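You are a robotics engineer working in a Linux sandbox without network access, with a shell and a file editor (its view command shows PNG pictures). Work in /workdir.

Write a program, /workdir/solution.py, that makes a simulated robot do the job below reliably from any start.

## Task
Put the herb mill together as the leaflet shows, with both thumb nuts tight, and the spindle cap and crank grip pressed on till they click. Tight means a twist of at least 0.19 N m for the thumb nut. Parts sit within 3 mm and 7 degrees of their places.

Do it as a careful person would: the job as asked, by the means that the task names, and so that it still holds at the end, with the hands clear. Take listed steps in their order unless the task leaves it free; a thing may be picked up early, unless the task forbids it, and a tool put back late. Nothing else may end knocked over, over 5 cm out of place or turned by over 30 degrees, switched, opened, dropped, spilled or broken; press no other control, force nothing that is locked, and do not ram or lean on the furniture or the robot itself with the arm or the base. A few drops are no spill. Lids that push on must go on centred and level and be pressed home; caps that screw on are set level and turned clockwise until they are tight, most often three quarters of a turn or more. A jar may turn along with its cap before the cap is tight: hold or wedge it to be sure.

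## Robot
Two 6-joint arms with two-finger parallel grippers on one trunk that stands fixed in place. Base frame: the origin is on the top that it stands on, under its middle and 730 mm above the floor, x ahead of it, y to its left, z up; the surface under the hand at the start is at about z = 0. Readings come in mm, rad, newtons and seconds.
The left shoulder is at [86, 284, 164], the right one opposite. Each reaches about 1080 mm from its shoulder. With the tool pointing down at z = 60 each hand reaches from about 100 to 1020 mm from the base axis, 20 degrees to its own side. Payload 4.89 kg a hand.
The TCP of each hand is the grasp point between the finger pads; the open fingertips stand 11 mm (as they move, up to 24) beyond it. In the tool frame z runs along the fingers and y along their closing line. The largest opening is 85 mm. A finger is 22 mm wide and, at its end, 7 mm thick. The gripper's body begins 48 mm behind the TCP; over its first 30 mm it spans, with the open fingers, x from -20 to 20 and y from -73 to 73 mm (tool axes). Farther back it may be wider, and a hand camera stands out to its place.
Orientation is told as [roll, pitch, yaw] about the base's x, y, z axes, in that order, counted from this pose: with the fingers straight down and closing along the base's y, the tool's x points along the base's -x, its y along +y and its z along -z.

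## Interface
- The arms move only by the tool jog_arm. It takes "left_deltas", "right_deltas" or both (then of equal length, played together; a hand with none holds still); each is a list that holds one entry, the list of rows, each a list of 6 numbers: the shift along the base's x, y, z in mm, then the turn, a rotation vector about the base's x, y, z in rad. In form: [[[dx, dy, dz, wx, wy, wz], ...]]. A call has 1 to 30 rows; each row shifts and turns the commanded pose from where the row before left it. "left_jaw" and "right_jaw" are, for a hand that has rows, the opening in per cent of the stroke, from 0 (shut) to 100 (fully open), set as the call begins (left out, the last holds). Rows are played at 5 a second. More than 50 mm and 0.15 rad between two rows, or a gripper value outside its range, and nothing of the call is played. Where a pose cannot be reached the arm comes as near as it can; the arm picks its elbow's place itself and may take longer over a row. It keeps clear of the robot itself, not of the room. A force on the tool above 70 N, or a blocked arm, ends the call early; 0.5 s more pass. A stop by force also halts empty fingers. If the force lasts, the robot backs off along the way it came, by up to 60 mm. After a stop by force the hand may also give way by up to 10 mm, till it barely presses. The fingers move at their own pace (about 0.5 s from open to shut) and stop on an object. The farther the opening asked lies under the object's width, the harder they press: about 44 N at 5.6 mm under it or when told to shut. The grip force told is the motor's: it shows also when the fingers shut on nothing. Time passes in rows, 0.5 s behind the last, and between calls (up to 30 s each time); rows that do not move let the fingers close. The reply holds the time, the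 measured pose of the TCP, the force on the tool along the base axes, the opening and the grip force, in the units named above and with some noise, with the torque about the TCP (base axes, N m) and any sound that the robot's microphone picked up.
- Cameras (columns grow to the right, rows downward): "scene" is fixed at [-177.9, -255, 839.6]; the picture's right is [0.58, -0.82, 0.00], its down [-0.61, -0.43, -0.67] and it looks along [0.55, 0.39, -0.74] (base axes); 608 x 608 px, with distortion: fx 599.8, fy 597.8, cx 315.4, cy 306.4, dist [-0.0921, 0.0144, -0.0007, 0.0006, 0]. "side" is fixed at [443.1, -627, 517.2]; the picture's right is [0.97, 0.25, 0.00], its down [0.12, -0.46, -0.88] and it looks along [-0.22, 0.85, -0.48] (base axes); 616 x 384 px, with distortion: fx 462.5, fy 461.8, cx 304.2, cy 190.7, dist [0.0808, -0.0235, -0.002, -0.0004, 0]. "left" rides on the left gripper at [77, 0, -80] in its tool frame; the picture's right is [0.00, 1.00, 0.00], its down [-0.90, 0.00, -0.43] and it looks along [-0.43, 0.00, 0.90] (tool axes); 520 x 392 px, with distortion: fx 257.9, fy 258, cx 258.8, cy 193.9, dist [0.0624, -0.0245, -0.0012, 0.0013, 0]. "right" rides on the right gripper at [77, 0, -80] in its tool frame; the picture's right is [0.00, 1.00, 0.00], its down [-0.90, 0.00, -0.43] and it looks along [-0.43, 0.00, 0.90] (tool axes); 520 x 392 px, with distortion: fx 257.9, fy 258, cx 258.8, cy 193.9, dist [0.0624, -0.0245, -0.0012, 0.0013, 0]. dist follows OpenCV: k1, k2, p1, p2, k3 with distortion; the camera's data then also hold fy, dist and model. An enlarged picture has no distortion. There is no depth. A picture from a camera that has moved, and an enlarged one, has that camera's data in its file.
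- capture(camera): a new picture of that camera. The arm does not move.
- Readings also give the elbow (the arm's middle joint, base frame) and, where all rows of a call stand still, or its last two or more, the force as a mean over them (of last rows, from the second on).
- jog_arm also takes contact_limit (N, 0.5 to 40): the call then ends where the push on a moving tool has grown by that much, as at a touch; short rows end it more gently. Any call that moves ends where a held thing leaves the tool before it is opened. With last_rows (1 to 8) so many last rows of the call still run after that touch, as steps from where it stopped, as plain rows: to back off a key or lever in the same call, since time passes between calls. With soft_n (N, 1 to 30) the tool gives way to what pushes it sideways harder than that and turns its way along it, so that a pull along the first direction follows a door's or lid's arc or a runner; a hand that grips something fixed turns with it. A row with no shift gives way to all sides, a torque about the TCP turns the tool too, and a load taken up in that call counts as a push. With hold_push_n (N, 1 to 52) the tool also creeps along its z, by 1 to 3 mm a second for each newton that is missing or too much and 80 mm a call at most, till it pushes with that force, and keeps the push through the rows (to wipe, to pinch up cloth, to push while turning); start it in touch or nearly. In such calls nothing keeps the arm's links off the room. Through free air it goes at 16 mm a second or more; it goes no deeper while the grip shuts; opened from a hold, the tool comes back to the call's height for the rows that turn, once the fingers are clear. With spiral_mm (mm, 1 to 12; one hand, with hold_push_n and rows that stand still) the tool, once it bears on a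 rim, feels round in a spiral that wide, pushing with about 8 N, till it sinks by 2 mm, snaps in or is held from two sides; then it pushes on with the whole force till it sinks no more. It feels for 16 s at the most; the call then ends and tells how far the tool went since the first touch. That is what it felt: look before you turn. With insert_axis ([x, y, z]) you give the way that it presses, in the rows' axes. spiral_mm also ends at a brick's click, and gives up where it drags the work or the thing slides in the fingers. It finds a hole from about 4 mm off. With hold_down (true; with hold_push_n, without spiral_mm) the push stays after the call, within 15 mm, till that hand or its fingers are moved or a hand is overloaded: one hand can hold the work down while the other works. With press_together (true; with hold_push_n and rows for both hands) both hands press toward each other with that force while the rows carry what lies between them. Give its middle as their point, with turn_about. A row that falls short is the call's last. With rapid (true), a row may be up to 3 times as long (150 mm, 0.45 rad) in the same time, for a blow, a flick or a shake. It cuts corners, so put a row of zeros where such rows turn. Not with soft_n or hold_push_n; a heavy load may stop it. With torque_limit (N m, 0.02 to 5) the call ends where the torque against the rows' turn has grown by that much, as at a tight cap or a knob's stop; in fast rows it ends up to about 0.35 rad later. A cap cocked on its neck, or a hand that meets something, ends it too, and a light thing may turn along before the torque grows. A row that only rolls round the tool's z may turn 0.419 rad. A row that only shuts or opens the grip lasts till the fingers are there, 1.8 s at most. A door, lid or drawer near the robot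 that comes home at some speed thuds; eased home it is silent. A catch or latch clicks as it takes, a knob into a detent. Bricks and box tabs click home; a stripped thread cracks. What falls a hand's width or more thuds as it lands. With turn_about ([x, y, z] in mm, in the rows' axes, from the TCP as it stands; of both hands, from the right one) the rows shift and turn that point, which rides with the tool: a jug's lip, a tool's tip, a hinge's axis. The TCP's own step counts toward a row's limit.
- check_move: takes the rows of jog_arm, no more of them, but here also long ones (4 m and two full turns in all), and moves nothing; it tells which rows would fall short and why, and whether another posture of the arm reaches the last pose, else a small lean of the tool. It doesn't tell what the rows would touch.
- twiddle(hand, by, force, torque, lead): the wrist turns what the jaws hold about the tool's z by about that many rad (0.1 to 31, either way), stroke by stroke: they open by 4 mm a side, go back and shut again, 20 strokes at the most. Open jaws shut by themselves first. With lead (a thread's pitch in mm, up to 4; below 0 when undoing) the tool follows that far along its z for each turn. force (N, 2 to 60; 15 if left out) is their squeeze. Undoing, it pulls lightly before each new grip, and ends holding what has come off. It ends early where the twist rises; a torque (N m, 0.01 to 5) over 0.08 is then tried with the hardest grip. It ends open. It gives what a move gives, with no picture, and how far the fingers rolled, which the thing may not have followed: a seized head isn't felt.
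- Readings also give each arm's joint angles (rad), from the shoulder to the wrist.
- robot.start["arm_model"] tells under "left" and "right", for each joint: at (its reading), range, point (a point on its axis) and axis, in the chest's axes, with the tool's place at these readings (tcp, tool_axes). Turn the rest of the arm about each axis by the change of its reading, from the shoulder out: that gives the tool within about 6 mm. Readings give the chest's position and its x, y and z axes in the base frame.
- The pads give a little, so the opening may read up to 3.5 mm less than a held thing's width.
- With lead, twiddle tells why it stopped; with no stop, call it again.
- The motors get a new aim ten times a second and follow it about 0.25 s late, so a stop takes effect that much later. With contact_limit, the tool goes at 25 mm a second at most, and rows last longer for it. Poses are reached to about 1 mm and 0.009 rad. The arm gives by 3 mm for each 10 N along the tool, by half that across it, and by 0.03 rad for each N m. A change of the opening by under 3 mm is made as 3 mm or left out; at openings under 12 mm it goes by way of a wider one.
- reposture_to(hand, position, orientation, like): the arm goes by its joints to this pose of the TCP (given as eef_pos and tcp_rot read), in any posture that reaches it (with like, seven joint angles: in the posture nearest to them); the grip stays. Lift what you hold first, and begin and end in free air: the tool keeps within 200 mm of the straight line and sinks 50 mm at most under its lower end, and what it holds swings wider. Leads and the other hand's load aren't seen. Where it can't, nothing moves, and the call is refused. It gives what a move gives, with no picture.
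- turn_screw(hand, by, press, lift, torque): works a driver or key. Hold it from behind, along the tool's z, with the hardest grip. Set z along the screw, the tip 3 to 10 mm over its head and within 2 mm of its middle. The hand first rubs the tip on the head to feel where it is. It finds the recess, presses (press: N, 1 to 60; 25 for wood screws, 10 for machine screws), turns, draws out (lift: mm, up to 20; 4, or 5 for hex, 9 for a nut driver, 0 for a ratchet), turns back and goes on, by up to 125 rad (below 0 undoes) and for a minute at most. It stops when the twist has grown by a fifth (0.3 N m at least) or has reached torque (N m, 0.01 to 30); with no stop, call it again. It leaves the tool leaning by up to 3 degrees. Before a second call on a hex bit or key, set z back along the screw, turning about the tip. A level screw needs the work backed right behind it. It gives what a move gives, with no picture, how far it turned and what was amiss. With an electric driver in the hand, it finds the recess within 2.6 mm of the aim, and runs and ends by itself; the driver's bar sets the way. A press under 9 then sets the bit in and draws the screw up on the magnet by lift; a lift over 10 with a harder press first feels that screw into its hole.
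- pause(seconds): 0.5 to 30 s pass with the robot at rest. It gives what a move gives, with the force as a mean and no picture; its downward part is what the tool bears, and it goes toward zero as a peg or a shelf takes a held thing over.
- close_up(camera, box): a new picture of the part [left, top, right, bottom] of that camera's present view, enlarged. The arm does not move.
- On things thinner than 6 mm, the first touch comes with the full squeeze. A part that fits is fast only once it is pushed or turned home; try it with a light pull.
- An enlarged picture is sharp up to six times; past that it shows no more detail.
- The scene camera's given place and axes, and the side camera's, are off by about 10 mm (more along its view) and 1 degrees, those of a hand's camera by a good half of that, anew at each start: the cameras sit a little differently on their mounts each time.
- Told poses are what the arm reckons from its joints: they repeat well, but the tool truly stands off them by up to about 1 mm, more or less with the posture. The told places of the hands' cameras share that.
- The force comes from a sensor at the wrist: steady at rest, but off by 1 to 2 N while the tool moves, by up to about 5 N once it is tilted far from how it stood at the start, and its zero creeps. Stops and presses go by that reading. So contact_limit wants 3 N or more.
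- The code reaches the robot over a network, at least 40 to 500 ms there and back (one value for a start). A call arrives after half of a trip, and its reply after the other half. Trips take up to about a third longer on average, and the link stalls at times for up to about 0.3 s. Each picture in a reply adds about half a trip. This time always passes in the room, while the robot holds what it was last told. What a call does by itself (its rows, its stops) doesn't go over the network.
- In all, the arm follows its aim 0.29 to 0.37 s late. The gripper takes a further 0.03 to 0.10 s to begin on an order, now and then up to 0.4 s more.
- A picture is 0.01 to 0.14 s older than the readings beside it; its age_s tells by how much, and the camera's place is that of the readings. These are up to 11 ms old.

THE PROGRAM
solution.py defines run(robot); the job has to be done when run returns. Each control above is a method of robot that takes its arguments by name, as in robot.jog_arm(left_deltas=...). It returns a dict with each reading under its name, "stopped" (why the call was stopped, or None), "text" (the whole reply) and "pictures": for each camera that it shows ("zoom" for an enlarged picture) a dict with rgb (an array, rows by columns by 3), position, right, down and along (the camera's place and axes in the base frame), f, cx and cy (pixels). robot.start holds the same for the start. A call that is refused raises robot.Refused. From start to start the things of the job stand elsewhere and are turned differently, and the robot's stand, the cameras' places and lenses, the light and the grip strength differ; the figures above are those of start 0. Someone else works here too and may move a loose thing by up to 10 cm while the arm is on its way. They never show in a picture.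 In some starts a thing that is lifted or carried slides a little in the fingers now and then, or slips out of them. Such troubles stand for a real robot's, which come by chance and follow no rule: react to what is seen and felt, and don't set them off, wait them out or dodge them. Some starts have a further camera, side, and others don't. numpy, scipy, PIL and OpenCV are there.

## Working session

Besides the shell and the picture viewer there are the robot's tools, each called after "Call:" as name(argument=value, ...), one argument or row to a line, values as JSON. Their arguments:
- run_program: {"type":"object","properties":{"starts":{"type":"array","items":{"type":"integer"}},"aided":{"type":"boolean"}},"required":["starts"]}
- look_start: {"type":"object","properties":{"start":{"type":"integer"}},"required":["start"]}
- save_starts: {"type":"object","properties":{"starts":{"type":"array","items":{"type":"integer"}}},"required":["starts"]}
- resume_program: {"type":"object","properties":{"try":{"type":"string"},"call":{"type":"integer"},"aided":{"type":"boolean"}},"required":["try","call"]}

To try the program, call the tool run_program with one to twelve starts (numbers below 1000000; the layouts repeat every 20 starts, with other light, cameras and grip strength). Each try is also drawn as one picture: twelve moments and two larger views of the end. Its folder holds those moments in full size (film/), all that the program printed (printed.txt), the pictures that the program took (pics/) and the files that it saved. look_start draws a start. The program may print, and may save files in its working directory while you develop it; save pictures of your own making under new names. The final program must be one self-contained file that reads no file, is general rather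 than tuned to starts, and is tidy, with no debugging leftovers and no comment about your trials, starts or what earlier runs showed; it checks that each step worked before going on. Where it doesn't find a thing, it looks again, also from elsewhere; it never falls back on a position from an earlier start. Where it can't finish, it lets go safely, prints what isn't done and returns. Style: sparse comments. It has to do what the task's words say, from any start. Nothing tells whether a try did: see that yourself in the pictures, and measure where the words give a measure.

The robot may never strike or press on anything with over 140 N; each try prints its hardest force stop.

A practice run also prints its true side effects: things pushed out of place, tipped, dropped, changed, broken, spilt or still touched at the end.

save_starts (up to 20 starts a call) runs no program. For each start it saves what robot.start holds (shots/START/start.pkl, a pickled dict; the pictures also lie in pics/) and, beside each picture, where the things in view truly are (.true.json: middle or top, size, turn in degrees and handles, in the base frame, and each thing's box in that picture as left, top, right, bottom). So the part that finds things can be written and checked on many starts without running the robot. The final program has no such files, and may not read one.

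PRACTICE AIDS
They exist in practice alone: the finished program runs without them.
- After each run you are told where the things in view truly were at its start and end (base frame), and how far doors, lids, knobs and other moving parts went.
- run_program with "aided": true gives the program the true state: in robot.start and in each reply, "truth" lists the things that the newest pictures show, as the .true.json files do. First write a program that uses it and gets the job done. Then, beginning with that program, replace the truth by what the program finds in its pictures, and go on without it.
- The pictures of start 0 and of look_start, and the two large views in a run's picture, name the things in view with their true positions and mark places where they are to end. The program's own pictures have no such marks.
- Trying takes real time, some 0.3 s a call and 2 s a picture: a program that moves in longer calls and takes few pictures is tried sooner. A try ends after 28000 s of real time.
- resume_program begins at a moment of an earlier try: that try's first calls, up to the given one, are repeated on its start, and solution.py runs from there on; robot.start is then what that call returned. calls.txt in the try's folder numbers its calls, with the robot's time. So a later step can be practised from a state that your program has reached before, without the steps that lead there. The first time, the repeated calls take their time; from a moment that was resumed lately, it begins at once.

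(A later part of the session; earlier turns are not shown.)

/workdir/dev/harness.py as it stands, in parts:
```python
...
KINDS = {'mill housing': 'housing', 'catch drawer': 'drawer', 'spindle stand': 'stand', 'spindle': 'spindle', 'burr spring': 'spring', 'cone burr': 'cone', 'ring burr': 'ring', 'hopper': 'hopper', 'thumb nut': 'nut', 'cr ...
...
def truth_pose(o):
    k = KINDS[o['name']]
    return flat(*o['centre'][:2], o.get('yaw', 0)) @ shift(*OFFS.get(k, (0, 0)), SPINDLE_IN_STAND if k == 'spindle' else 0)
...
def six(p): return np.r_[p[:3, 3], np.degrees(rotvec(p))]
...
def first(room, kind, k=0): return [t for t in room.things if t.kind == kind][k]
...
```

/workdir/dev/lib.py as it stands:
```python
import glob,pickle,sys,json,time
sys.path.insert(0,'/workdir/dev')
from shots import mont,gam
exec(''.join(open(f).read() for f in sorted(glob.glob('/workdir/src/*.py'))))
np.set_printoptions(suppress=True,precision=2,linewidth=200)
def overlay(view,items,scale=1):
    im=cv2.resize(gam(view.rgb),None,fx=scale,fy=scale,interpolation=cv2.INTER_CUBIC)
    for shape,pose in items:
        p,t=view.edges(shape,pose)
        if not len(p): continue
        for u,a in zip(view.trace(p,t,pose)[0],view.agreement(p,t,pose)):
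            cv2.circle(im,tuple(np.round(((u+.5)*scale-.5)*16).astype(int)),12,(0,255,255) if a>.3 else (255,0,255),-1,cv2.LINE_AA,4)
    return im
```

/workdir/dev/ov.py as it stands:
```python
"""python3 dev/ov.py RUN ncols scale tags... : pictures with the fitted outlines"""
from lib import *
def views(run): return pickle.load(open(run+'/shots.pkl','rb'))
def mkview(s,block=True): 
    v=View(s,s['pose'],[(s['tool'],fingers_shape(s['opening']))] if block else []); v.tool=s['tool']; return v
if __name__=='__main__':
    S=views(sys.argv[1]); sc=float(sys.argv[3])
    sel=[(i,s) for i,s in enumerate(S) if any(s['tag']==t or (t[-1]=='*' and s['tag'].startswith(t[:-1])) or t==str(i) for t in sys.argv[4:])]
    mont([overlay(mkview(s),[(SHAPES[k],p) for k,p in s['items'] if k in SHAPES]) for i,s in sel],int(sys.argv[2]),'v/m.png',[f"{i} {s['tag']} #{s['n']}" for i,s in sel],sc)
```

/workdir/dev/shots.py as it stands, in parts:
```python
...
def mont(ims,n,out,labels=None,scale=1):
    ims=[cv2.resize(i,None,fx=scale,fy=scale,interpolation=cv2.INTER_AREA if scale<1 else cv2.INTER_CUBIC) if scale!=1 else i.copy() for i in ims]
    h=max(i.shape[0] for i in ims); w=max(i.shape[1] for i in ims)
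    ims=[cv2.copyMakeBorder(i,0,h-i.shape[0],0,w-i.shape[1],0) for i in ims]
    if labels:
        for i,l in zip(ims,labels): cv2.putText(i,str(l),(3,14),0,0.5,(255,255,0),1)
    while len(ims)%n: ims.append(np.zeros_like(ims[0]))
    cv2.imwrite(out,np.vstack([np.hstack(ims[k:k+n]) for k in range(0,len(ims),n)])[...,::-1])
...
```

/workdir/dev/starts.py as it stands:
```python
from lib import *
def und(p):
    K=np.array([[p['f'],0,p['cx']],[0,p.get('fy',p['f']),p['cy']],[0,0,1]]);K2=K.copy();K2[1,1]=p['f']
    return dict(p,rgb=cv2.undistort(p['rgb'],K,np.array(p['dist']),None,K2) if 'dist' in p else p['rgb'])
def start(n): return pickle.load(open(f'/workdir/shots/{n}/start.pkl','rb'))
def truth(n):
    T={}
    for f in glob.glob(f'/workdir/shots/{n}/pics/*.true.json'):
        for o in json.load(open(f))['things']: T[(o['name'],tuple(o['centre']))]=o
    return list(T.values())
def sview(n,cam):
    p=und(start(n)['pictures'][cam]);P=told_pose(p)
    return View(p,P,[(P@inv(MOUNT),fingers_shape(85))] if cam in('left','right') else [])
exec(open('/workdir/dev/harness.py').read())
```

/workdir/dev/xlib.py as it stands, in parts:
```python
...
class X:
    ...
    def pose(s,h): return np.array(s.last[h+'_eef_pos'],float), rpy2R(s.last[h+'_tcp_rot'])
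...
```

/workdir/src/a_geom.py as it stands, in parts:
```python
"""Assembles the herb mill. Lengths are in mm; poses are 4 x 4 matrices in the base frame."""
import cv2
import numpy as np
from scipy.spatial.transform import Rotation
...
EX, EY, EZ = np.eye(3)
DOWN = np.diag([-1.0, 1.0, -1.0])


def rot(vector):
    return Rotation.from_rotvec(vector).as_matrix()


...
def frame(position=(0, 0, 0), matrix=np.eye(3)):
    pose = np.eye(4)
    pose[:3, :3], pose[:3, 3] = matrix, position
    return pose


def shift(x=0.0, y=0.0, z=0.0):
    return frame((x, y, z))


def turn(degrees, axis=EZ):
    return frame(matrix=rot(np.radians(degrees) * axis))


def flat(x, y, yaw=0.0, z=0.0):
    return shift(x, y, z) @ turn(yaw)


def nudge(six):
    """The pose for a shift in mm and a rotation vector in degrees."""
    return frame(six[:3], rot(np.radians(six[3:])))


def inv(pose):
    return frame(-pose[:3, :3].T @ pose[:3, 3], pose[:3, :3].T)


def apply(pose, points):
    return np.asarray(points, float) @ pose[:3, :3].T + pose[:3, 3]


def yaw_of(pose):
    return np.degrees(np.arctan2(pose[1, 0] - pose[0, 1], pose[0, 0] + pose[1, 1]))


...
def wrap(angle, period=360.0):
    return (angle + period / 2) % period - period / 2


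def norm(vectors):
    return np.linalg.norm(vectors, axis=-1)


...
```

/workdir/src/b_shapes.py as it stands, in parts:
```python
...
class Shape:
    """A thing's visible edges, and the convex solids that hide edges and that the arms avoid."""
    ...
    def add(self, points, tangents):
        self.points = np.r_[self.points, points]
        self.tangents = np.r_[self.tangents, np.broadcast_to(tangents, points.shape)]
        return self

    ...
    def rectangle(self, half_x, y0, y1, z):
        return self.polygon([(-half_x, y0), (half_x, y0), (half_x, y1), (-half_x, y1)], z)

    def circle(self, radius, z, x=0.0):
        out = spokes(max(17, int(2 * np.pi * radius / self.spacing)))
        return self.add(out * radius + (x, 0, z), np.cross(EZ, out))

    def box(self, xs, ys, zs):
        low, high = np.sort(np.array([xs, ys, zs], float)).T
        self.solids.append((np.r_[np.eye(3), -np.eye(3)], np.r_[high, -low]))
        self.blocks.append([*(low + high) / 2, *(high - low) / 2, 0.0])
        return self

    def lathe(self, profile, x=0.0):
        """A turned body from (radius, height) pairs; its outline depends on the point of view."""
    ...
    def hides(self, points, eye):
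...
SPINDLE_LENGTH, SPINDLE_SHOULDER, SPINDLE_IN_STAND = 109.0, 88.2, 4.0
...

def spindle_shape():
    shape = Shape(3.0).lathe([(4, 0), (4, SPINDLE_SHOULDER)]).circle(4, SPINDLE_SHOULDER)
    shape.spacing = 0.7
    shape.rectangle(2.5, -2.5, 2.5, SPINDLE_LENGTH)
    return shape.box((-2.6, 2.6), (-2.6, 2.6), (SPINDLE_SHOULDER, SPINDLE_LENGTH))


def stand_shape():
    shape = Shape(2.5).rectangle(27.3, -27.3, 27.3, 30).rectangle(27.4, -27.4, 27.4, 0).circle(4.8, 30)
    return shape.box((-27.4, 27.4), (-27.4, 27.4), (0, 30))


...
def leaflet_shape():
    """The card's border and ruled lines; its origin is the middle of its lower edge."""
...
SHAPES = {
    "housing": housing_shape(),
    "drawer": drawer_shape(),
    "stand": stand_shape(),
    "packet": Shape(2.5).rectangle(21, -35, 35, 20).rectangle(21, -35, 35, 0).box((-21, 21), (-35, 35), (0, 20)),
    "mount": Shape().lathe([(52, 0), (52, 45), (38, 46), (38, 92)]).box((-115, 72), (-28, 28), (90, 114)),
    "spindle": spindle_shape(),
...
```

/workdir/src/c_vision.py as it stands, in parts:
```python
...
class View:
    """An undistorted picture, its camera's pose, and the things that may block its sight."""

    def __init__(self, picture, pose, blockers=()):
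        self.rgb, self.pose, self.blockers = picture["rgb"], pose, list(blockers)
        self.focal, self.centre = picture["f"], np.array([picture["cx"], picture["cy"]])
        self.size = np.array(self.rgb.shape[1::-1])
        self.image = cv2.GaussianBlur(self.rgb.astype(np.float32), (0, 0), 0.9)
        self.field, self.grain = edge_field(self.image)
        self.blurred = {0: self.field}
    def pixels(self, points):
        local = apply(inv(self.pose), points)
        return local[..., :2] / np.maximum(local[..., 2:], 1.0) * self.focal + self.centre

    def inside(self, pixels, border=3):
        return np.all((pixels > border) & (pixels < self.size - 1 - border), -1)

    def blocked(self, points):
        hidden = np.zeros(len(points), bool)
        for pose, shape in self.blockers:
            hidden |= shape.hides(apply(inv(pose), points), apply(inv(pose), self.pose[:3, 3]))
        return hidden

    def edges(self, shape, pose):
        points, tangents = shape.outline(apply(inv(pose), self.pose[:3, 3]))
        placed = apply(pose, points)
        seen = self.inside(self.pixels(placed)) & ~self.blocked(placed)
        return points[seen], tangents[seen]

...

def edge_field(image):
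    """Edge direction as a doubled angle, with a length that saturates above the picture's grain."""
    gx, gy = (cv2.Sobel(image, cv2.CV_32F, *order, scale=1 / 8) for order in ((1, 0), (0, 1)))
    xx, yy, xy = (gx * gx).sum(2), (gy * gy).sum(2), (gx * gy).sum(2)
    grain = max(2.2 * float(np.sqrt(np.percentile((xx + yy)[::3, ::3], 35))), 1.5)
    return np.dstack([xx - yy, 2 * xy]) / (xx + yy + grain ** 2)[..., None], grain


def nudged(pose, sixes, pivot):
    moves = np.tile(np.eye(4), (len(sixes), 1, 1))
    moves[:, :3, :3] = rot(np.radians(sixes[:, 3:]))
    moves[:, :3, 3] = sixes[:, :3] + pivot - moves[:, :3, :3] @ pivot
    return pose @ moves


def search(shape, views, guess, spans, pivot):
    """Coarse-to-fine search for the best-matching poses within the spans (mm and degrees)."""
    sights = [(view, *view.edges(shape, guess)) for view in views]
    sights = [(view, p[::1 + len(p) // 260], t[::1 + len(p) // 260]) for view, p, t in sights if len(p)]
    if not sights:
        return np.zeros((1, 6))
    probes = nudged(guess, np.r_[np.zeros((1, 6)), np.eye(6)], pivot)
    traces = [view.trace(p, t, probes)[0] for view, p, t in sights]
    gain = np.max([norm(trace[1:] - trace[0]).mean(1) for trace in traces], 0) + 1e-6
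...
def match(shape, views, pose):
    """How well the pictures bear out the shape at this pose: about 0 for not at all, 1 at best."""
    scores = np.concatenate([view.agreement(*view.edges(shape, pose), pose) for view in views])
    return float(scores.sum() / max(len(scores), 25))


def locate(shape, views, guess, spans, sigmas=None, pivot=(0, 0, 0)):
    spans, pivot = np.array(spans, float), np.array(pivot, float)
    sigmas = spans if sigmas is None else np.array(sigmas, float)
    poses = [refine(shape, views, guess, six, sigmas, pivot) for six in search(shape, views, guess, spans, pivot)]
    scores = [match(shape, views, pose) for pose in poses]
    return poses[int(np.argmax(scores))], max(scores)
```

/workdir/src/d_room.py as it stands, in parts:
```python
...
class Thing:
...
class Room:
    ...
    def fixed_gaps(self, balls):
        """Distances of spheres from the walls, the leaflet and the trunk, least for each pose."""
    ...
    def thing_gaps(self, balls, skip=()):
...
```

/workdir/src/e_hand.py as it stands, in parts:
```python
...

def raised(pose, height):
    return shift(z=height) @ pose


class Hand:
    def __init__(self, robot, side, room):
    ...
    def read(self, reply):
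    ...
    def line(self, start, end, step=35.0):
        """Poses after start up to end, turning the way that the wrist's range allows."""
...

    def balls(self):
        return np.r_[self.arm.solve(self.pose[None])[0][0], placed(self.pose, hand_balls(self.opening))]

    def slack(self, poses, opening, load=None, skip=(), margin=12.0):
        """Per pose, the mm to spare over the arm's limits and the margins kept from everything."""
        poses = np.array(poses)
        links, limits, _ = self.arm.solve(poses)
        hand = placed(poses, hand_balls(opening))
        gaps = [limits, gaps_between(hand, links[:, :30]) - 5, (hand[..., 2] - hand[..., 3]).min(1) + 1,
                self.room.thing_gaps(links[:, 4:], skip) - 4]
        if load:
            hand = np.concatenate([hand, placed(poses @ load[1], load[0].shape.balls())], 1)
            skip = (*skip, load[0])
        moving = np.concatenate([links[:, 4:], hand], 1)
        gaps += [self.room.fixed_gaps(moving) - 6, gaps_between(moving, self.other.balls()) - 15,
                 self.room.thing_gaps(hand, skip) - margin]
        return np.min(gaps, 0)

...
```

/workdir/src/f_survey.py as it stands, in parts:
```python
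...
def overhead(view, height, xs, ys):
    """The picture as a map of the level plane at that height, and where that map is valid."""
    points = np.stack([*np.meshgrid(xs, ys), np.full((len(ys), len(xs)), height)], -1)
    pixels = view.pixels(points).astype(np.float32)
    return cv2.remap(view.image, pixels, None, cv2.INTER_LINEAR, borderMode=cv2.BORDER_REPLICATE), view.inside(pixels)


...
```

```bash
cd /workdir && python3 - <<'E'
s=open('src/c_vision.py').read()
s=s.replace('''def edge_field(image):''','''def edge_field(image, grain=None):''').replace("    grain = max(2.2","    grain = grain or max(2.2")
open('src/c_vision.py','w').write(s)
E
cat >> src/f_survey.py <<'E'
RIMS = {"housing": (66, 0), "stand": (30, 90), "drawer": (31, 180), "hopper": (42, 0), "ring": (30, 0),
        "crank": (12, 0), "cone": (20, 0), "nut": (22, 0), "cap": (12, 0), "grip": (25, 0), "spring": (10.5, 0),
        "packet": (20, 180)}
SYMMETRY = {"housing": 360, "stand": 90, "spindle": 90, "drawer": 360, "hopper": 180, "crank": 360, "packet": 180}


def edge_map(views, height, xs, ys):
    """The views' edges laid on one level plane; only edges at that height coincide."""
    total, count = np.zeros((len(ys), len(xs), 2), np.float32), np.zeros((len(ys), len(xs), 1), np.float32)
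    coarse = np.stack([*np.meshgrid(xs[::8], ys[::8]), np.full((len(ys[::8]), len(xs[::8])), height)], -1)
    for view in views:
        image, valid = overhead(view, height, xs, ys)
        fingers = view.blockers[0]
        hidden = fingers[1].hides(apply(inv(fingers[0]), coarse.reshape(-1, 3)), apply(inv(fingers[0]), view.pose[:3, 3]))
        valid &= cv2.resize(hidden.reshape(coarse.shape[:2]).astype(np.float32), valid.shape[::-1]) < 0.3
        total += edge_field(image, view.grain * 1.3)[0] * valid[..., None]
        count += valid[..., None]
    return total / np.maximum(count, 1)


def sightings(kind, views, bounds, most=6):
    """Level poses at which the rim of this kind of thing seems to show."""
    height, period = RIMS[kind]
    shape, cell = SHAPES[kind], 1.5 if period else 1.0
    rim = np.abs(shape.points[:, 2] - height) < 0.6
    points, tangents = shape.points[rim], shape.tangents[rim]
    if not period:
        circular = np.abs(np.sum(points * tangents, 1)) < 1e-6
        points, tangents = points[circular], tangents[circular]
    middle = (points.min(0) + points.max(0)) / 2 * (period > 0)
    xs, ys = np.arange(*bounds[0], cell), np.arange(*bounds[1], cell)
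    field = cv2.GaussianBlur(edge_map(views, height, xs, ys), (0, 0), 0.8)
    half = int(norm((points - middle)[:, :2]).max() / cell) + 2
    yaws, scores = np.arange(0, period or 1, 5), []
    for yaw in yaws:
        at, along = np.rint(apply(turn(yaw), points - middle) / cell).astype(int) + half, apply(turn(yaw), tangents)
        kernel = np.zeros((2, 2 * half + 1, 2 * half + 1), np.float32)
        kernel[:, at[:, 1], at[:, 0]] = along[:, 1] ** 2 - along[:, 0] ** 2, -2 * along[:, 0] * along[:, 1]
        scores.append(sum(cv2.filter2D(field[..., k], -1, kernel[k]) for k in (0, 1)))
    best = np.max(scores, 0)
    rows, columns = np.nonzero(best >= cv2.dilate(best, np.ones((13, 13))))
    order = np.argsort(-best[rows, columns])
    for row, column in zip(rows[order], columns[order]):
        yaw = yaws[np.argmax([score[row, column] for score in scores])]
        yield [flat(xs[column], ys[row], yaw + k * period) @ shift(*-middle[:2])
               for k in range(SYMMETRY[kind] // period if period else 1)]


E
cat > dev/det.py <<'E'
from starts import *
from ov import mkview
def load(run):
    T,fw,lw,leaf=pickle.load(open(run+'/truth.pkl','rb'))
    room=Room();room.far_wall,room.left_wall,room.leaflet=fw,lw,leaf
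    tr={}
    for o in T:
        k='packet' if 'packet' in o['name'] else KINDS.get(o['name'])
        if k: tr[(k,round(o['centre'][0]/9),round(o['centre'][1]/9))]=(k,flat(*o['centre'][:2],o['yaw']) if k=='packet' else truth_pose(o))
    return room,[mkview(s) for s in pickle.load(open(run+'/shots.pkl','rb')) if s['tag']=='survey'],list(tr.values())
if __name__=='__main__':
  for run in sys.argv[1:]:
    room,V,tr=load(run);print(run);t0=time.time()
    for kind in RIMS:
        out=[]
        for i,gs in enumerate(g for g in sightings(kind,V,((-20,room.far_wall),(-330,room.left_wall))) if room.fixed_gaps(np.array([[[*g[0][:2,3],20,0]]]))[0]>0):
            if i==6: break
            ys=0 if kind not in SYMMETRY else 5 if RIMS[kind][1] else SYMMETRY[kind]/2
            p,q=max((locate(SHAPES[kind],V,g,[3,3,0,0,0,ys]) for g in gs),key=lambda f:f[1])
            k,tp=min(((k,tp) for k,tp in tr if k!='spindle'),key=lambda x:norm(x[1][:2,3]-p[:2,3]));d=norm(tp[:2,3]-p[:2,3])
            out.append(f"{q:.2f}"+(f"*({d:.0f},{wrap(yaw_of(p)-yaw_of(tp),SYMMETRY.get(k,1)):.0f})" if k==kind and d<6 else f"[{k}]" if d<20 else ''))
        print('  ',kind,' '.join(out))
    print(round(time.time()-t0))
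E
cd dev; python3 det.py ../runs/015_start0 ../runs/015_start9
```

```text
../runs/015_start0
   housing 0.76*(1,0) 0.19[hopper] 0.17 0.11 0.06 0.14[packet]
   stand 0.76*(1,0) 0.63 0.43[packet] 0.25[packet] 0.40 0.33
   drawer 0.72*(0,-0) 0.55 0.47 0.50 0.58 0.40
   hopper 0.73*(1,0) 0.22[housing] 0.23[ring] 0.17 0.21[packet] 0.22[packet]
   ring 0.85*(2,0) 0.44[packet] 0.42[packet] 0.51[packet] 0.48[packet] 0.49
   crank 0.78*(1,0) 0.34[cap] 0.16[grip] 0.27[nut] 0.28[nut] 0.16[cone]
   cone 0.79*(2,0) 0.49[cap] 0.47[crank] 0.33[drawer] 0.52[nut] 0.51[nut]
   nut 0.92*(1,0) 0.87*(1,0) 0.43[grip] 0.53[cone] 0.50[crank] 0.50[cap]
   cap 0.67[crank] 0.81*(2,0) 0.49[cone] 0.35[grip] 0.46[nut] 0.48[nut]
   grip 0.79[nut] 0.74[nut] 0.49[cone] 0.49*(2,0) 0.35[ring] 0.45
   spring 0.53[cone] 0.67*(1,0) 0.64 0.65[cap] 0.48[crank] 0.37
   packet 0.98*(1,-0) 0.91*(1,-0) 0.75 0.65 0.58 0.51
44
../runs/015_start9
   housing 0.71*(1,-180) 0.24[hopper] 0.09 0.11 0.19 0.18
   stand 0.77*(1,0) 0.37[packet] 0.58[packet] 0.32[packet] 0.44[packet] 0.39[packet]
   drawer 0.52 0.75*(1,-1) 0.44 0.48 0.40 0.48
   hopper 0.20[ring] 0.84*(1,-0) 0.21 0.19[housing] 0.17[housing] 0.19[packet]
   ring 0.85*(1,0) 0.42[packet] 0.36[packet] 0.30[packet] 0.41[packet] 0.32[packet]
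   crank 0.33[cap] 0.85*(1,-1) 0.22[nut] 0.20[cone] 0.14[spring] 0.18[housing]
   cone 0.78*(0,0) 0.33[crank] 0.28[spring] 0.34[cap] 0.41[hopper] 0.48[grip]
   nut 0.87*(1,-0) 0.81*(1,0) 0.38[cone] 0.41[spring] 0.30[packet] 0.38[packet]
   cap 0.86*(1,0) 0.71[crank] 0.41[cone] 0.52[spring] 0.48[nut] 0.40
   grip 0.74[nut] 0.55[nut] 0.37[cone] 0.31 0.30[ring] 0.37
   spring 0.66*(1,0) 0.44 0.42[cone] 0.60[cap] 0.50[crank] 0.36[packet]
   packet 0.96*(1,-0) 0.96*(1,0) 0.95*(0,0) 0.56 0.58 0.31
49
```

```bash
cd /workdir/dev && cat > /tmp/t.py <<'E'
import sys;sys.path.insert(0,'/workdir/dev')
from det import *
rows=[]
for kind in ('grip','spring','nut','cap'):
  for k in ((0,1) if kind in('grip','spring') else (0,)):
    for n in (0,1,4,9,13,15,16,18):
        room,V,tr=load(f'/workdir/runs/015_start{n}');p=[p for kk,p in tr if kk==kind][0];c=apply(p,[[0,0,10.]])
        vs=[v for v in V if v.inside(v.pixels(c),25)[0] and not v.blocked(c)[0]]
        vs.sort(key=lambda v:norm(v.pose[:3,3]-c[0]));
        if not vs: rows.append(np.zeros((180,180,3),np.uint8));continue
        v=vs[-k];rows.append(cv2.resize(cv2.getRectSubPix(v.rgb,(72,72),tuple(v.pixels(c)[0])),(180,180),interpolation=cv2.INTER_CUBIC))
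mont(rows,8,'/workdir/v/m.png')
E
python3 /tmp/t.py
```

```text
(no output)
```

View /workdir/v/m.png

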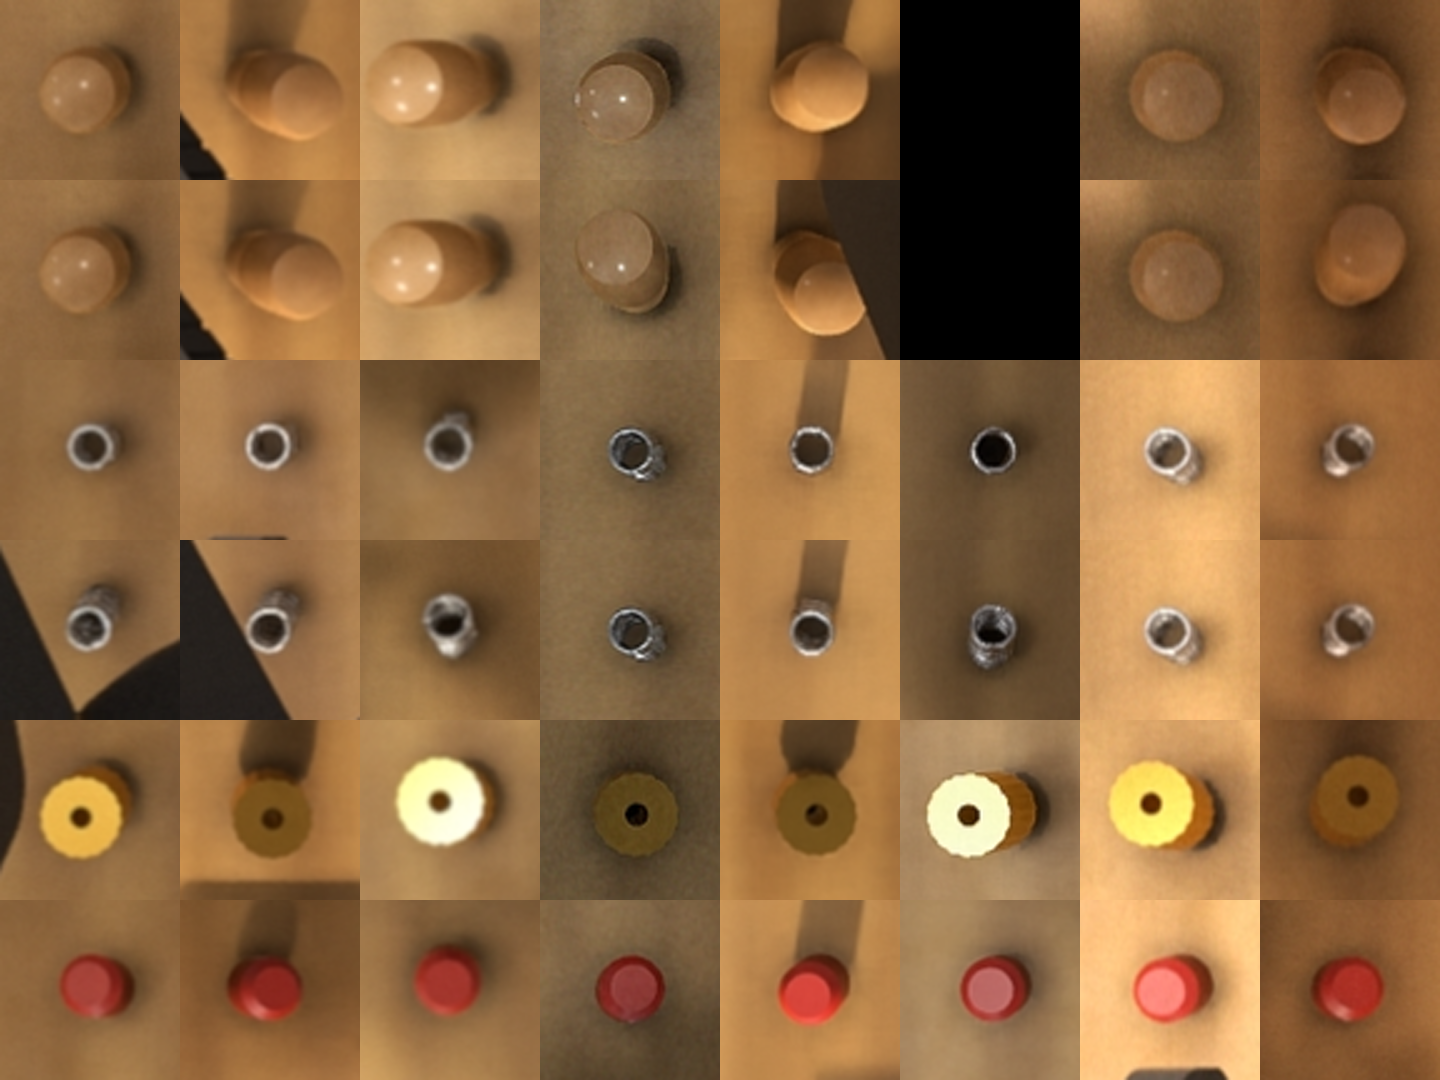

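```bash
cd /workdir && cat > src/f_survey.py <<'E'
# ---------------------------------------------------------------- finding things

SYMMETRY = {"housing": 360, "stand": 90, "spindle": 90, "drawer": 360, "hopper": 180, "crank": 360, "packet": 180}

# For each kind, in the order of the search: the height of its clearest rim, the turn after which
# that rim repeats (0 if round), and how many there are.
RIMS = {"housing": (66, 0, 1), "hopper": (42, 0, 1), "ring": (30, 0, 1), "crank": (12, 0, 1), "packet": (20, 180, 3),
        "drawer": (31, 180, 1), "stand": (30, 90, 1), "nut": (22, 0, 2), "cone": (20, 0, 1), "cap": (12, 0, 1),
        "spring": (10.5, 0, 1), "grip": (29, 0, 1)}


def overhead(view, height, low, high):
    """The picture as a map (1 mm a pixel) of the level plane at that height, and where the map is valid."""
    lens = np.array([[view.focal, 0, view.centre[0]], [0, view.focal, view.centre[1]], [0, 0, 1]])
    warp = lens @ (inv(view.pose) @ shift(*low, height))[:3, [0, 1, 3]]
    size, flags = tuple(np.subtract(high, low).astype(int)), cv2.INTER_LINEAR | cv2.WARP_INVERSE_MAP
    return (cv2.warpPerspective(view.image, warp, size, flags=flags, borderMode=cv2.BORDER_REPLICATE),
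            cv2.warpPerspective(view.clear(), warp, size, flags=flags) > 0.9)


def table_ends(view):
    """How far the wooden top is seen to reach, ahead and to the left."""
    image, valid = overhead(view, 0.0, (0, 0), (1000, 1000))
    warmth = np.clip(100 * np.log((image[..., 0] + 6) / (image[..., 2] + 6)) + 50, 0, 255).astype(np.uint8)
    level = cv2.threshold(warmth[valid], 0, 255, cv2.THRESH_OTSU)[0]
    wood = cv2.morphologyEx((valid & (warmth > level)).astype(np.uint8), cv2.MORPH_OPEN, np.ones((17, 17)))
    _, labels, sizes, _ = cv2.connectedComponentsWithStats(wood)
    ys, xs = np.nonzero(labels == 1 + np.argmax(sizes[1:, cv2.CC_STAT_AREA]))
    return float(np.sort(xs)[-400]), float(np.sort(ys)[-1000])


def find_leaflet(views, far_wall):
    shape = leaflet_shape()
    fits = [locate(shape, views, flat(far_wall - 200, y), [70, 90, 0, 0, 0, 10], [70, 90, 8, 0, 1, 10])
            for y in (-80, 80, 240)]
    pose, quality = max(fits, key=lambda fit: fit[1])
    return flat(*pose[:2, 3], yaw_of(pose)), quality


def edge_map(views, height, low, high):
    """The views' edges laid on one level plane; only edges at that height coincide."""
    total = count = 0
    for view in views:
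        image, valid = overhead(view, height, low, high)
        total, count = total + edge_field(image, view.grain)[0] * valid[..., None], count + valid[..., None]
    return cv2.GaussianBlur((total / np.maximum(count, 1)).astype(np.float32), (0, 0), 0.8)


def sightings(kind, views, low, high):
    """Level poses at which the rim of this kind of thing seems to show, the likeliest first."""
    height, period, _ = RIMS[kind]
    points, tangents = SHAPES[kind].points, SHAPES[kind].tangents
    rim = (np.abs(points[:, 2] - height) < 0.6) & (period or np.abs(np.sum(points * tangents, 1)) < 1e-6).__bool__() \
        if period else (np.abs(points[:, 2] - height) < 0.6) & (np.abs(np.sum(points * tangents, 1)) < 1e-6)
    points, tangents = points[rim], tangents[rim]
    middle = (points.min(0) + points.max(0)) / 2 * (period > 0)
    cell = 2 if period else 1
    field = cv2.resize(edge_map(views, height, low, high), None, fx=1 / cell, fy=1 / cell, interpolation=cv2.INTER_AREA)
    half = int(norm((points - middle)[:, :2]).max() / cell) + 2
    yaws, scores = np.arange(0, period or 1, 4), []
    for yaw in yaws:
        at, along = np.rint(apply(turn(yaw), points - middle) / cell).astype(int) + half, apply(turn(yaw), tangents)
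        kernel = np.zeros((2, 2 * half + 1, 2 * half + 1), np.float32)
        kernel[:, at[:, 1], at[:, 0]] = along[:, 1] ** 2 - along[:, 0] ** 2, -2 * along[:, 0] * along[:, 1]
        scores.append(sum(cv2.filter2D(field[..., k], -1, kernel[k], borderType=cv2.BORDER_CONSTANT) for k in (0, 1)))
    best = np.max(scores, 0)
    rows, columns = np.nonzero((best > 0) & (best >= cv2.dilate(best, np.ones((15, 15)))))
    for index in np.argsort(-best[rows, columns])[:80]:
        row, column = rows[index], columns[index]
        yaw = yaws[np.argmax([score[row, column] for score in scores])]
        yield flat(low[0] + cell * column, low[1] + cell * row, yaw) @ shift(*-middle[:2]), middle


def candidates(kind, views, room, low, high):
    """Fits (pose, quality) of the kind in free places of the table, the best first."""
    fits, period, symmetry = [], RIMS[kind][1], SYMMETRY.get(kind, 0)
    for guess, middle in sightings(kind, views, low, high):
        spot = np.array([[[*apply(guess, middle)[:2], 8, 5]]])
        if min(room.fixed_gaps(spot), room.thing_gaps(spot)) < 0:
            continue
        span = 4 if period else min(symmetry / 2, 90)
        guesses = [guess @ shift(*middle) @ turn(yaw) @ shift(*-middle) for yaw in range(0, symmetry or 1, 180)]
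        near = [view for view in views if view.inside(view.pixels(spot[0, 0, :3]), -120)]
        fits.append(max((locate(SHAPES[kind], near, pose, [3, 3, 0, 0, 0, span]) for pose in guesses),
                        key=lambda fit: fit[1]))
        if len(fits) == RIMS[kind][2] + 3:
            break
    return sorted(fits, key=lambda fit: -fit[1])


E
python3 - <<'E'
s=open('src/f_survey.py').read()
a=s.index("    rim = (np.abs");b=s.index("    points, tangents = points[rim]")
s=s[:a]+"    rim = np.abs(points[:, 2] - height) < 0.6\n    if not period:\n        rim &= np.abs(np.sum(points * tangents, 1)) < 1e-6\n"+s[b:]
open('src/f_survey.py','w').write(s)
s=open('src/c_vision.py').read()
s=s.replace('''    def edges(self, shape, pose):''','''    def clear(self):
        """A mask of the picture that is 0 where the fingers are."""
        pose, fingers = self.blockers[0]
        mask = np.ones(self.rgb.shape[:2], np.float32)
        for *centre, hx, hy, hz, _ in fingers.blocks:
            corners = apply(pose, centre + CORNERS * (hx, hy, hz))
            cv2.fillConvexPoly(mask, cv2.convexHull(self.pixels(corners).astype(np.int32)), 0)
        return mask

    def edges(self, shape, pose):''')
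s=s.replace('''"""An undistorted picture, its camera's pose, and the things that may block its sight."""''','''"""An undistorted picture, its camera's pose, and what may block its sight, the fingers first."""''')
open('src/c_vision.py','w').write(s)
s=open('src/a_geom.py').read()
s=s.replace("DOWN = np.diag([-1.0, 1.0, -1.0])\n","DOWN = np.diag([-1.0, 1.0, -1.0])\nCORNERS = np.array([(x, y, z) for x in (-1, 1) for y in (-1, 1) for z in (-1, 1)], float)\n")
open('src/a_geom.py','w').write(s)
s=open('dev/det.py').read()
a=s.index("    for kind in RIMS")
s=s[:a]+'''    line=[]
    for kind in RIMS:
        out=[]
        for i,(p,q) in enumerate(candidates(kind,V,room,(-20,-330),(room.far_wall,room.left_wall))[:RIMS[kind][2]+1]):
            k,tp=min(((k,tp) for k,tp in tr if k!='spindle'),key=lambda x:norm(x[1][:2,3]-p[:2,3]));d=norm(tp[:2,3]-p[:2,3]);dy=wrap(yaw_of(p)-yaw_of(tp),SYMMETRY.get(k,1))
            out.append(f"{q:.2f}"[1:]+("*" if k==kind and d<3 and abs(dy)<2 else f"*({d:.0f},{dy:.0f})" if k==kind and d<9 else f"[{k}]" if d<20 else ''))
            if i<RIMS[kind][2] and q>.4:
                room.things.append(Thing(kind,p))
                for v in V: v.blockers.append((p,SHAPES[kind]))
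        line.append(kind[:4]+' '+' '.join(out))
    print(' | '.join(line),round(time.time()-t0),'s')
'''
open('dev/det.py','w').write(s)
E
cd dev; (python3 det.py ../runs/015_start{0,1,4,9} > /tmp/a.txt & python3 det.py ../runs/015_start{13,15,16,18} > /tmp/b.txt; wait); cat /tmp/a.txt /tmp/b.txt
```

```text
../runs/015_start0
hous .76* .23[hopper] | hopp .73* .21[packet] | ring .85* .52[packet] | cran .79* .40[cap] | pack .98* .91* .74 .65 | draw .58 .50 | stan .78* .30 | nut .92* .87* .53[cone] | cone .79* .49[cap] | cap .81* .60[spring] | spri .67* .64 | grip .49* .31[drawer] 39 s
../runs/015_start1
hous .81* .23[hopper] | hopp .78* .28 | ring .93* .49[packet] | cran .62* .34[cone] | pack .98* .97* .96* .74 | draw .74* .29 | stan .80* .31 | nut .84* .80* .60[cone] | cone .85* .45[spring] | cap .77* .66[spring] | spri .65* .48[grip] | grip .43 .33[drawer] 41 s
../runs/015_start4
hous .87* .20[hopper] | hopp .90* .32 | ring .91* .57 | cran .83*(3,0) .42[cap] | pack .99* .99* .98* .75 | draw .85* .47 | stan .77* .63 | nut .91* .83*(3,0) .65[cone] | cone .84* .50[cap] | cap .80*(4,0) .44[grip] | spri .61* .48 | grip .54* .49 44 s
../runs/015_start9
hous .82* .29[hopper] | hopp .84* .31[hopper] | ring .85* .42[packet] | cran .85* .33[cap] | pack .96* .96* .95* .58 | draw .74* .24[packet] | stan .77* .32 | nut .87* .81* .42[grip] | cone .78* .48[grip] | cap .86* .52[spring] | spri .66* .39 | grip .56* .33 40 s
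../runs/015_start13
hous .88* .20[hopper] | hopp .91* .30 | ring .84* .46[packet] | cran .80* .47[cap] | pack .98* .98* .96* .82 | draw .83* .54 | stan .82* .38 | nut .82* .74* .60[cap] | cone .85* .49[cap] | cap .85* .63[spring] | spri .76* .46 | grip .54* .35 38 s
../runs/015_start15
hous .91* .20[hopper] | hopp .81* .30 | ring .93* .47[packet] | cran .84* .38[nut] | pack .98* .98* .97* .67 | draw .83* .29 | stan .80* .31 | nut .87* .81* .49 | cone .85* .52[cap] | cap .90* .51[spring] | spri .75* .38[grip] | grip .46 .33 42 s
../runs/015_start16
hous .48*(1,90) .19[ring] | hopp .87* .21[ring] | ring .92* .47[packet] | cran .81* .72[cap] | pack .98* .96* .92* .65 | draw .86* .50 | stan .70* .37 | nut .86* .82* .70[cap] | cone .84* .62[cap] | cap .93* .60[spring] | spri .68* .49 | grip .70* .56[crank] 46 s
../runs/015_start18
hous .84* .26[hopper] | hopp .88* .26[hopper] | ring .92* .54[packet] | cran .77* .41[spring] | pack .97* .96* .83 .67 | draw .51 .51 | stan .79* .39 | nut .88* .85* .64[cone] | cone .82* .59 | cap .80* .67 | spri .60* .56 | grip .71* .34[drawer] 43 s
```

```bash
cd /workdir && cat > /tmp/t.py <<'E'
import sys;sys.path.insert(0,'/workdir/dev')
from ov import *
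ims=[]
for run,tag in (('runs/013_start36','spindle top'),('runs/008_start36','spindle top')):
    for s in [s for s in views(run) if s['tag']==tag][:2]:
        v=mkview(s);P=s['items'][0][1];g=np.arange(-7,7,.035);X,Y=np.meshgrid(g,-g)
        im=gam(cv2.remap(v.rgb,v.pixels(apply(P,np.stack([X,Y,X*0+109],-1))).astype(np.float32),None,cv2.INTER_CUBIC))
        for k in range(-6,7): u=int((k+7)/.035);cv2.line(im,(u,0),(u,10),(0,255,255),1);cv2.line(im,(0,u),(10,u),(0,255,255),1)
        ims.append(im)
s=[s for s in views('runs/008_start36') if s['tag']=='held spindle'][0];ims.append(overlay(mkview(s),[(SHAPES['spindle'],s['items'][0][1])]))
mont(ims,2,'v/m.png')
E
python3 /tmp/t.py
```

```text
(no output)
```

View /workdir/v/m.png

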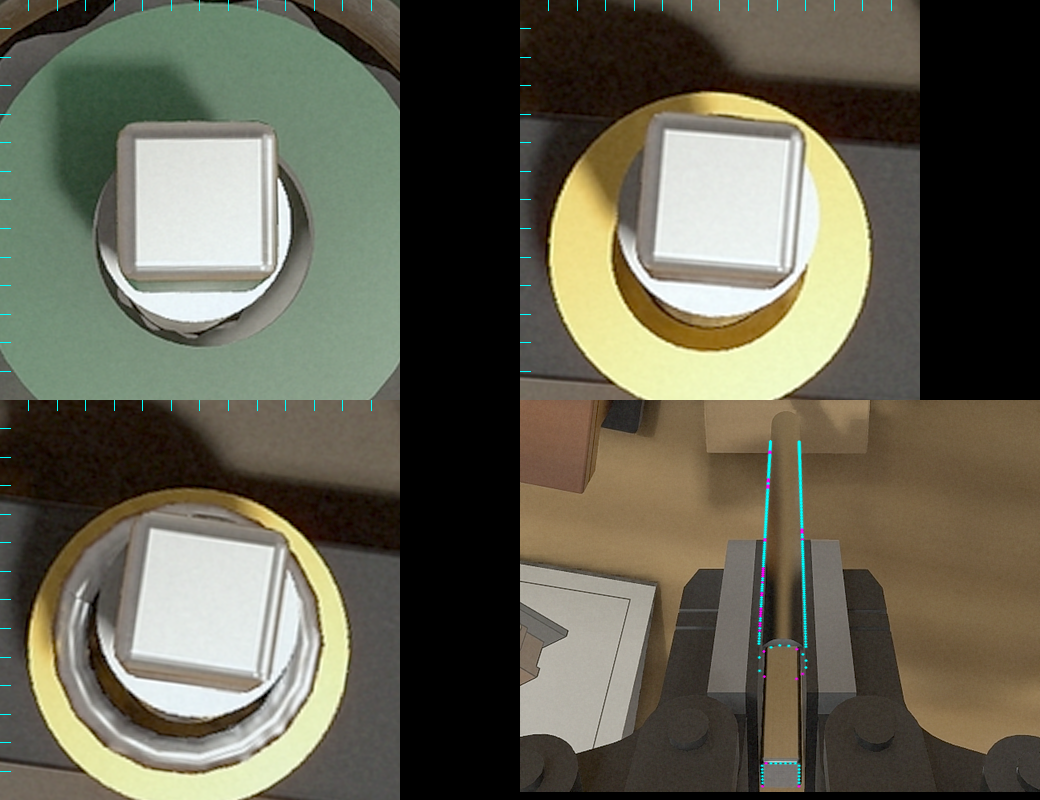

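```bash
cd /workdir && python3 - <<'E'
import re
s=open('src/b_shapes.py').read()
a=s.index('def spindle_shape');b=s.index('def stand_shape')
s=s[:a]+'''def spindle_shape():
    shape = Shape(3.0).lathe([(4, 0), (4, SPINDLE_SHOULDER)]).circle(4, SPINDLE_SHOULDER).circle(4, 0.5)
    shape.spacing = 0.5
    shape.rectangle(2.25, -2.25, 2.25, SPINDLE_LENGTH).rectangle(2.8, -2.8, 2.8, SPINDLE_LENGTH - 0.5)
    return shape.box((-2.8, 2.8), (-2.8, 2.8), (SPINDLE_SHOULDER, SPINDLE_LENGTH - 0.5))


'''+s[b:]
s=s.replace('''    def balls(self):
        """Spheres (x, y, z, radius) that roughly fill the shape."""
''','''    @cached_property
    def height(self):
        return max(block[2] + block[5] for block in self.blocks)

    @cached_property
    def balls(self):
        """Spheres (x, y, z, radius) that roughly fill the shape."""
''')
s=s.replace('''    "mount": Shape()''','''    "mill": Shape().box((-80, 80), (-80, 55), (0, 66)).box((-85, 85), (-30, 30), (66, 173)),
    "way": Shape().box((-46, 46), (-165, -45), (0, 60)),
    "mount": Shape()''')
open('src/b_shapes.py','w').write(s)
s=open('src/a_geom.py').read()
s=s.replace("import cv2\n","from functools import cached_property\nfrom itertools import product\nfrom typing import NamedTuple\n\nimport cv2\n")
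s=s.replace('''def nudge(six):
    """The pose for a shift in mm and a rotation vector in degrees."""
    return frame(six[:3], rot(np.radians(six[3:])))
''','''def raised(pose, height):
    return shift(z=height) @ pose
''')
open('src/a_geom.py','w').write(s)

s=open('src/c_vision.py').read()
a=s.index('def nudged');b=s.index('def search')
s=s[:a]+'''def nudged(pose, sixes, axes):
    """The pose, shifted (mm) and turned (degrees) along and about the given axes by each row of six."""
    moves = np.tile(np.eye(4), (len(sixes), 1, 1))
    moves[:, :3, :3], moves[:, :3, 3] = rot(np.radians(sixes[:, 3:])), sixes[:, :3]
    return axes @ moves @ inv(axes) @ pose


'''+s[b:]
s=s.replace("pivot)","axes)").replace("pivot=(0, 0, 0)","axes=None").replace("pivot):","axes):")
s=s.replace("    spans, pivot = np.array(spans, float), np.array(pivot, float)\n","    \"\"\"The best pose near the guess, and its match.\"\"\"\n    spans, axes = np.array(spans, float), guess if axes is None else axes\n")
open('src/c_vision.py','w').write(s)

s=open('src/f_survey.py').read()
a=s.index('# For each kind');b=s.index('def table_ends')
s=s[:a]+'''# For each kind, in the order of the search: the height of its clearest rim and how many there are.
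RIMS = {"housing": (66, 1), "hopper": (42, 1), "ring": (30, 1), "crank": (4.8, 1), "drawer": (31, 1),
        "stand": (30, 1), "packet": (20, 3), "nut": (22, 2), "cone": (20, 1), "cap": (12, 1), "spring": (10.5, 1),
        "grip": (29, 1)}


def overhead(view, height, low, high):
    """The picture as a map (1 mm a pixel) of the level plane at that height, and where the map is valid."""
    lens = np.array([[view.focal, 0, view.centre[0]], [0, view.focal, view.centre[1]], [0, 0, 1]])
    warp = lens @ (inv(view.pose) @ shift(*low, height))[:3, [0, 1, 3]]
    size, flags = tuple(np.subtract(high, low).astype(int)), cv2.INTER_LINEAR | cv2.WARP_INVERSE_MAP
    return (cv2.warpPerspective(view.image, warp, size, flags=flags, borderMode=cv2.BORDER_REPLICATE),
            cv2.warpPerspective(view.clear, warp, size, flags=flags) > 0.9)


'''+s[b:]
a=s.index('def edge_map')
s=s[:a]+'''def edge_map(views, height, low, high):
    """The views' edges laid on one level plane; only edges at that height coincide."""
    sums = np.zeros((*np.subtract(high, low).astype(int)[::-1], 3), np.float32)
    for view in views:
        image, valid = overhead(view, height, low, high)
        x, y, width, depth = cv2.boundingRect(valid.astype(np.uint8))
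        part = np.s_[y:y + depth, x:x + width]
        if min(width, depth) > 3:
            sums[part] += np.dstack([edge_field(image[part], view.grain)[0], valid[part]]) * valid[part][..., None]
    return cv2.GaussianBlur(sums[..., :2] / np.maximum(sums[..., 2:], 1), (0, 0), 0.8)


def sightings(kind, views, low, high):
    """Places and poses at which the rim of this kind of thing seems to show, the likeliest first."""
    height, period = RIMS[kind][0], min(SYMMETRY.get(kind, 0), 180)
    rim = np.abs(SHAPES[kind].points[:, 2] - height) < 0.25
    points, tangents = SHAPES[kind].points[rim], SHAPES[kind].tangents[rim]
    middle = np.round((points.min(0) + points.max(0)) / 2 * (1, 1, 0))
    cell = 2 if period else 1
    field = cv2.resize(edge_map(views, height, low, high), None, fx=1 / cell, fy=1 / cell, interpolation=cv2.INTER_AREA)
    half = int(norm((points - middle)[:, :2]).max() / cell) + 2
    yaws, scores = np.arange(0, period or 1, 4), []
    for yaw in yaws:
        at, along = np.rint(apply(turn(yaw), points - middle) / cell).astype(int) + half, apply(turn(yaw), tangents)
        kernel = np.zeros((2, 2 * half + 1, 2 * half + 1), np.float32)
        kernel[:, at[:, 1], at[:, 0]] = along[:, 1] ** 2 - along[:, 0] ** 2, -2 * along[:, 0] * along[:, 1]
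        scores.append(sum(cv2.filter2D(field[..., k], -1, kernel[k], borderType=cv2.BORDER_CONSTANT) for k in (0, 1)))
    best = np.max(scores, 0)
    rows, columns = np.nonzero((best > 0) & (best >= cv2.dilate(best, np.ones((15, 15)))))
    for index in np.argsort(-best[rows, columns])[:300]:
        row, column = rows[index], columns[index]
        place, yaw = np.add(low, (cell * column, cell * row)), yaws[np.argmax([s[row, column] for s in scores])]
        yield place, [flat(*place, yaw + more) @ shift(*-middle) for more in range(0, SYMMETRY.get(kind, 1), 180)]


def candidates(kind, views, low, high, is_free):
    """Fits (pose, quality) of the kind in free places of the table, the best first."""
    fits, spans = [], [6, 6, 0, 0, 0, 4] if kind in SYMMETRY else [3, 3, 0, 0, 0, 0]
    for place, guesses in sightings(kind, views, low, high):
        near = [view for view in views if view.inside(view.pixels((*place, 10)), -120)]
        if near and is_free(place):
            fits.append(max((locate(SHAPES[kind], near, pose, spans) for pose in guesses), key=lambda fit: fit[1]))
        if len(fits) == RIMS[kind][1] + 4:
            break
    return sorted(fits, key=lambda fit: -fit[1])


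'''
open('src/f_survey.py','w').write(s)
s=open('src/c_vision.py').read()
s=s.replace("    def clear(self):","    @cached_property\n    def clear(self):")
open('src/c_vision.py','w').write(s)
s=open('src/e_hand.py').read()
s=s.replace('''def raised(pose, height):
    return shift(z=height) @ pose


''','').replace(".balls())], 1)",".balls)], 1)").replace("shape.balls()","shape.balls")
open('src/e_hand.py','w').write(s)
s=open('dev/det.py').read()
s=s.replace("candidates(kind,V,room,(-20,-330),(room.far_wall,room.left_wall))[:RIMS[kind][2]+1]","candidates(kind,V,(-20,-330),(room.far_wall,room.left_wall),free)[:RIMS[kind][1]+1]").replace("RIMS[kind][2]","RIMS[kind][1]")
s=s.replace("    line=[]\n","    line=[]\n    def free(p):\n        b=np.array([[[*p,8,5]]]);return min(room.fixed_gaps(b),room.thing_gaps(b))>0 and min(norm(p-(60,420)),norm(p-(60,-420)))>95\n")
open('dev/det.py','w').write(s)
E
cd dev; (python3 det.py ../runs/015_start{0,1,4,9} > /tmp/a.txt & python3 det.py ../runs/015_start{13,15,16,18} > /tmp/b.txt; wait); cat /tmp/a.txt /tmp/b.txt
```

```text
../runs/015_start0
hous .76* .25[hopper] | hopp .73* .21[packet] | ring .85* .51[packet] | cran .78* .29 | draw .72* .58 | stan .78* .51[packet] | pack .98* .91* .65 .62 | nut .92* .87* .53[cone] | cone .79* .49[cap] | cap .81* .60[spring] | spri .67* .35 | grip .49* .30 40 s
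../runs/015_start1
hous .81* .23 | hopp .79* .30 | ring .93* .49[packet] | cran .69 .46 | draw .74* .64 | stan .80* .65[packet] | pack .98* .97* .96* .69 | nut .84* .80* .60[cone] | cone .85* .60[crank] | cap .77* .71[crank] | spri .65* .55[crank] | grip .48[crank] .43 33 s
../runs/015_start4
hous .87* .28[hopper] | hopp .90* .26[ring] | ring .91* .57 | cran .83*(3,0) .52 | draw .85* .49 | stan .77* .65[packet] | pack .99* .99* .98* .75 | nut .91* .83*(3,0) .65[cone] | cone .84* .50[cap] | cap .80*(4,0) .44[grip] | spri .61* .48 | grip .54* .49 36 s
../runs/015_start9
hous .82* .28[hopper] | hopp .84* .22 | ring .85* .42[packet] | cran .38 .30 | draw .74* .52 | stan .77* .58[packet] | pack .96* .96* .95* .62 | nut .87* .81* .48[cap] | cone .78* .48[grip] | cap .86* .71[crank] | spri .66* .49[crank] | grip .56* .33 23 s
../runs/015_start13
hous .88* .17[packet] | hopp .91* .26 | ring .84* .48[packet] | cran .80* .39 | draw .83* .62 | stan .83* .63[packet] | pack .98* .98* .96* .81 | nut .82* .74* .60[cap] | cone .85* .49[cap] | cap .85* .63[spring] | spri .76* .65 | grip .54* .35 39 s
../runs/015_start15
hous .91* .19[hopper] | hopp .80* .28 | ring .93* .47[packet] | cran .84* .45 | draw .83* .67 | stan .80* .62[packet] | pack .98* .98* .97* .63 | nut .87* .81* .49 | cone .85* .52[cap] | cap .90* .51[spring] | spri .75* .38[grip] | grip .46 .33 34 s
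../runs/015_start16
hous .88* .17 | hopp .87* .20[ring] | ring .92* .47[packet] | cran .81* .62 | draw .86* .50 | stan .70* .44[packet] | pack .98* .96* .92* .63 | nut .86* .82* .70[cap] | cone .84* .62[cap] | cap .93* .60[spring] | spri .68* .49 | grip .70* .56[crank] 33 s
../runs/015_start18
hous .84* .29 | hopp .88* .18[ring] | ring .92* .54[packet] | cran .78* .44 | draw .87* .52 | stan .79* .60[packet] | pack .97* .96* .67 .60 | nut .88* .85* .64[cone] | cone .82* .59 | cap .80* .67 | spri .65 .60* | grip .71* .49[spring] 29 s
```

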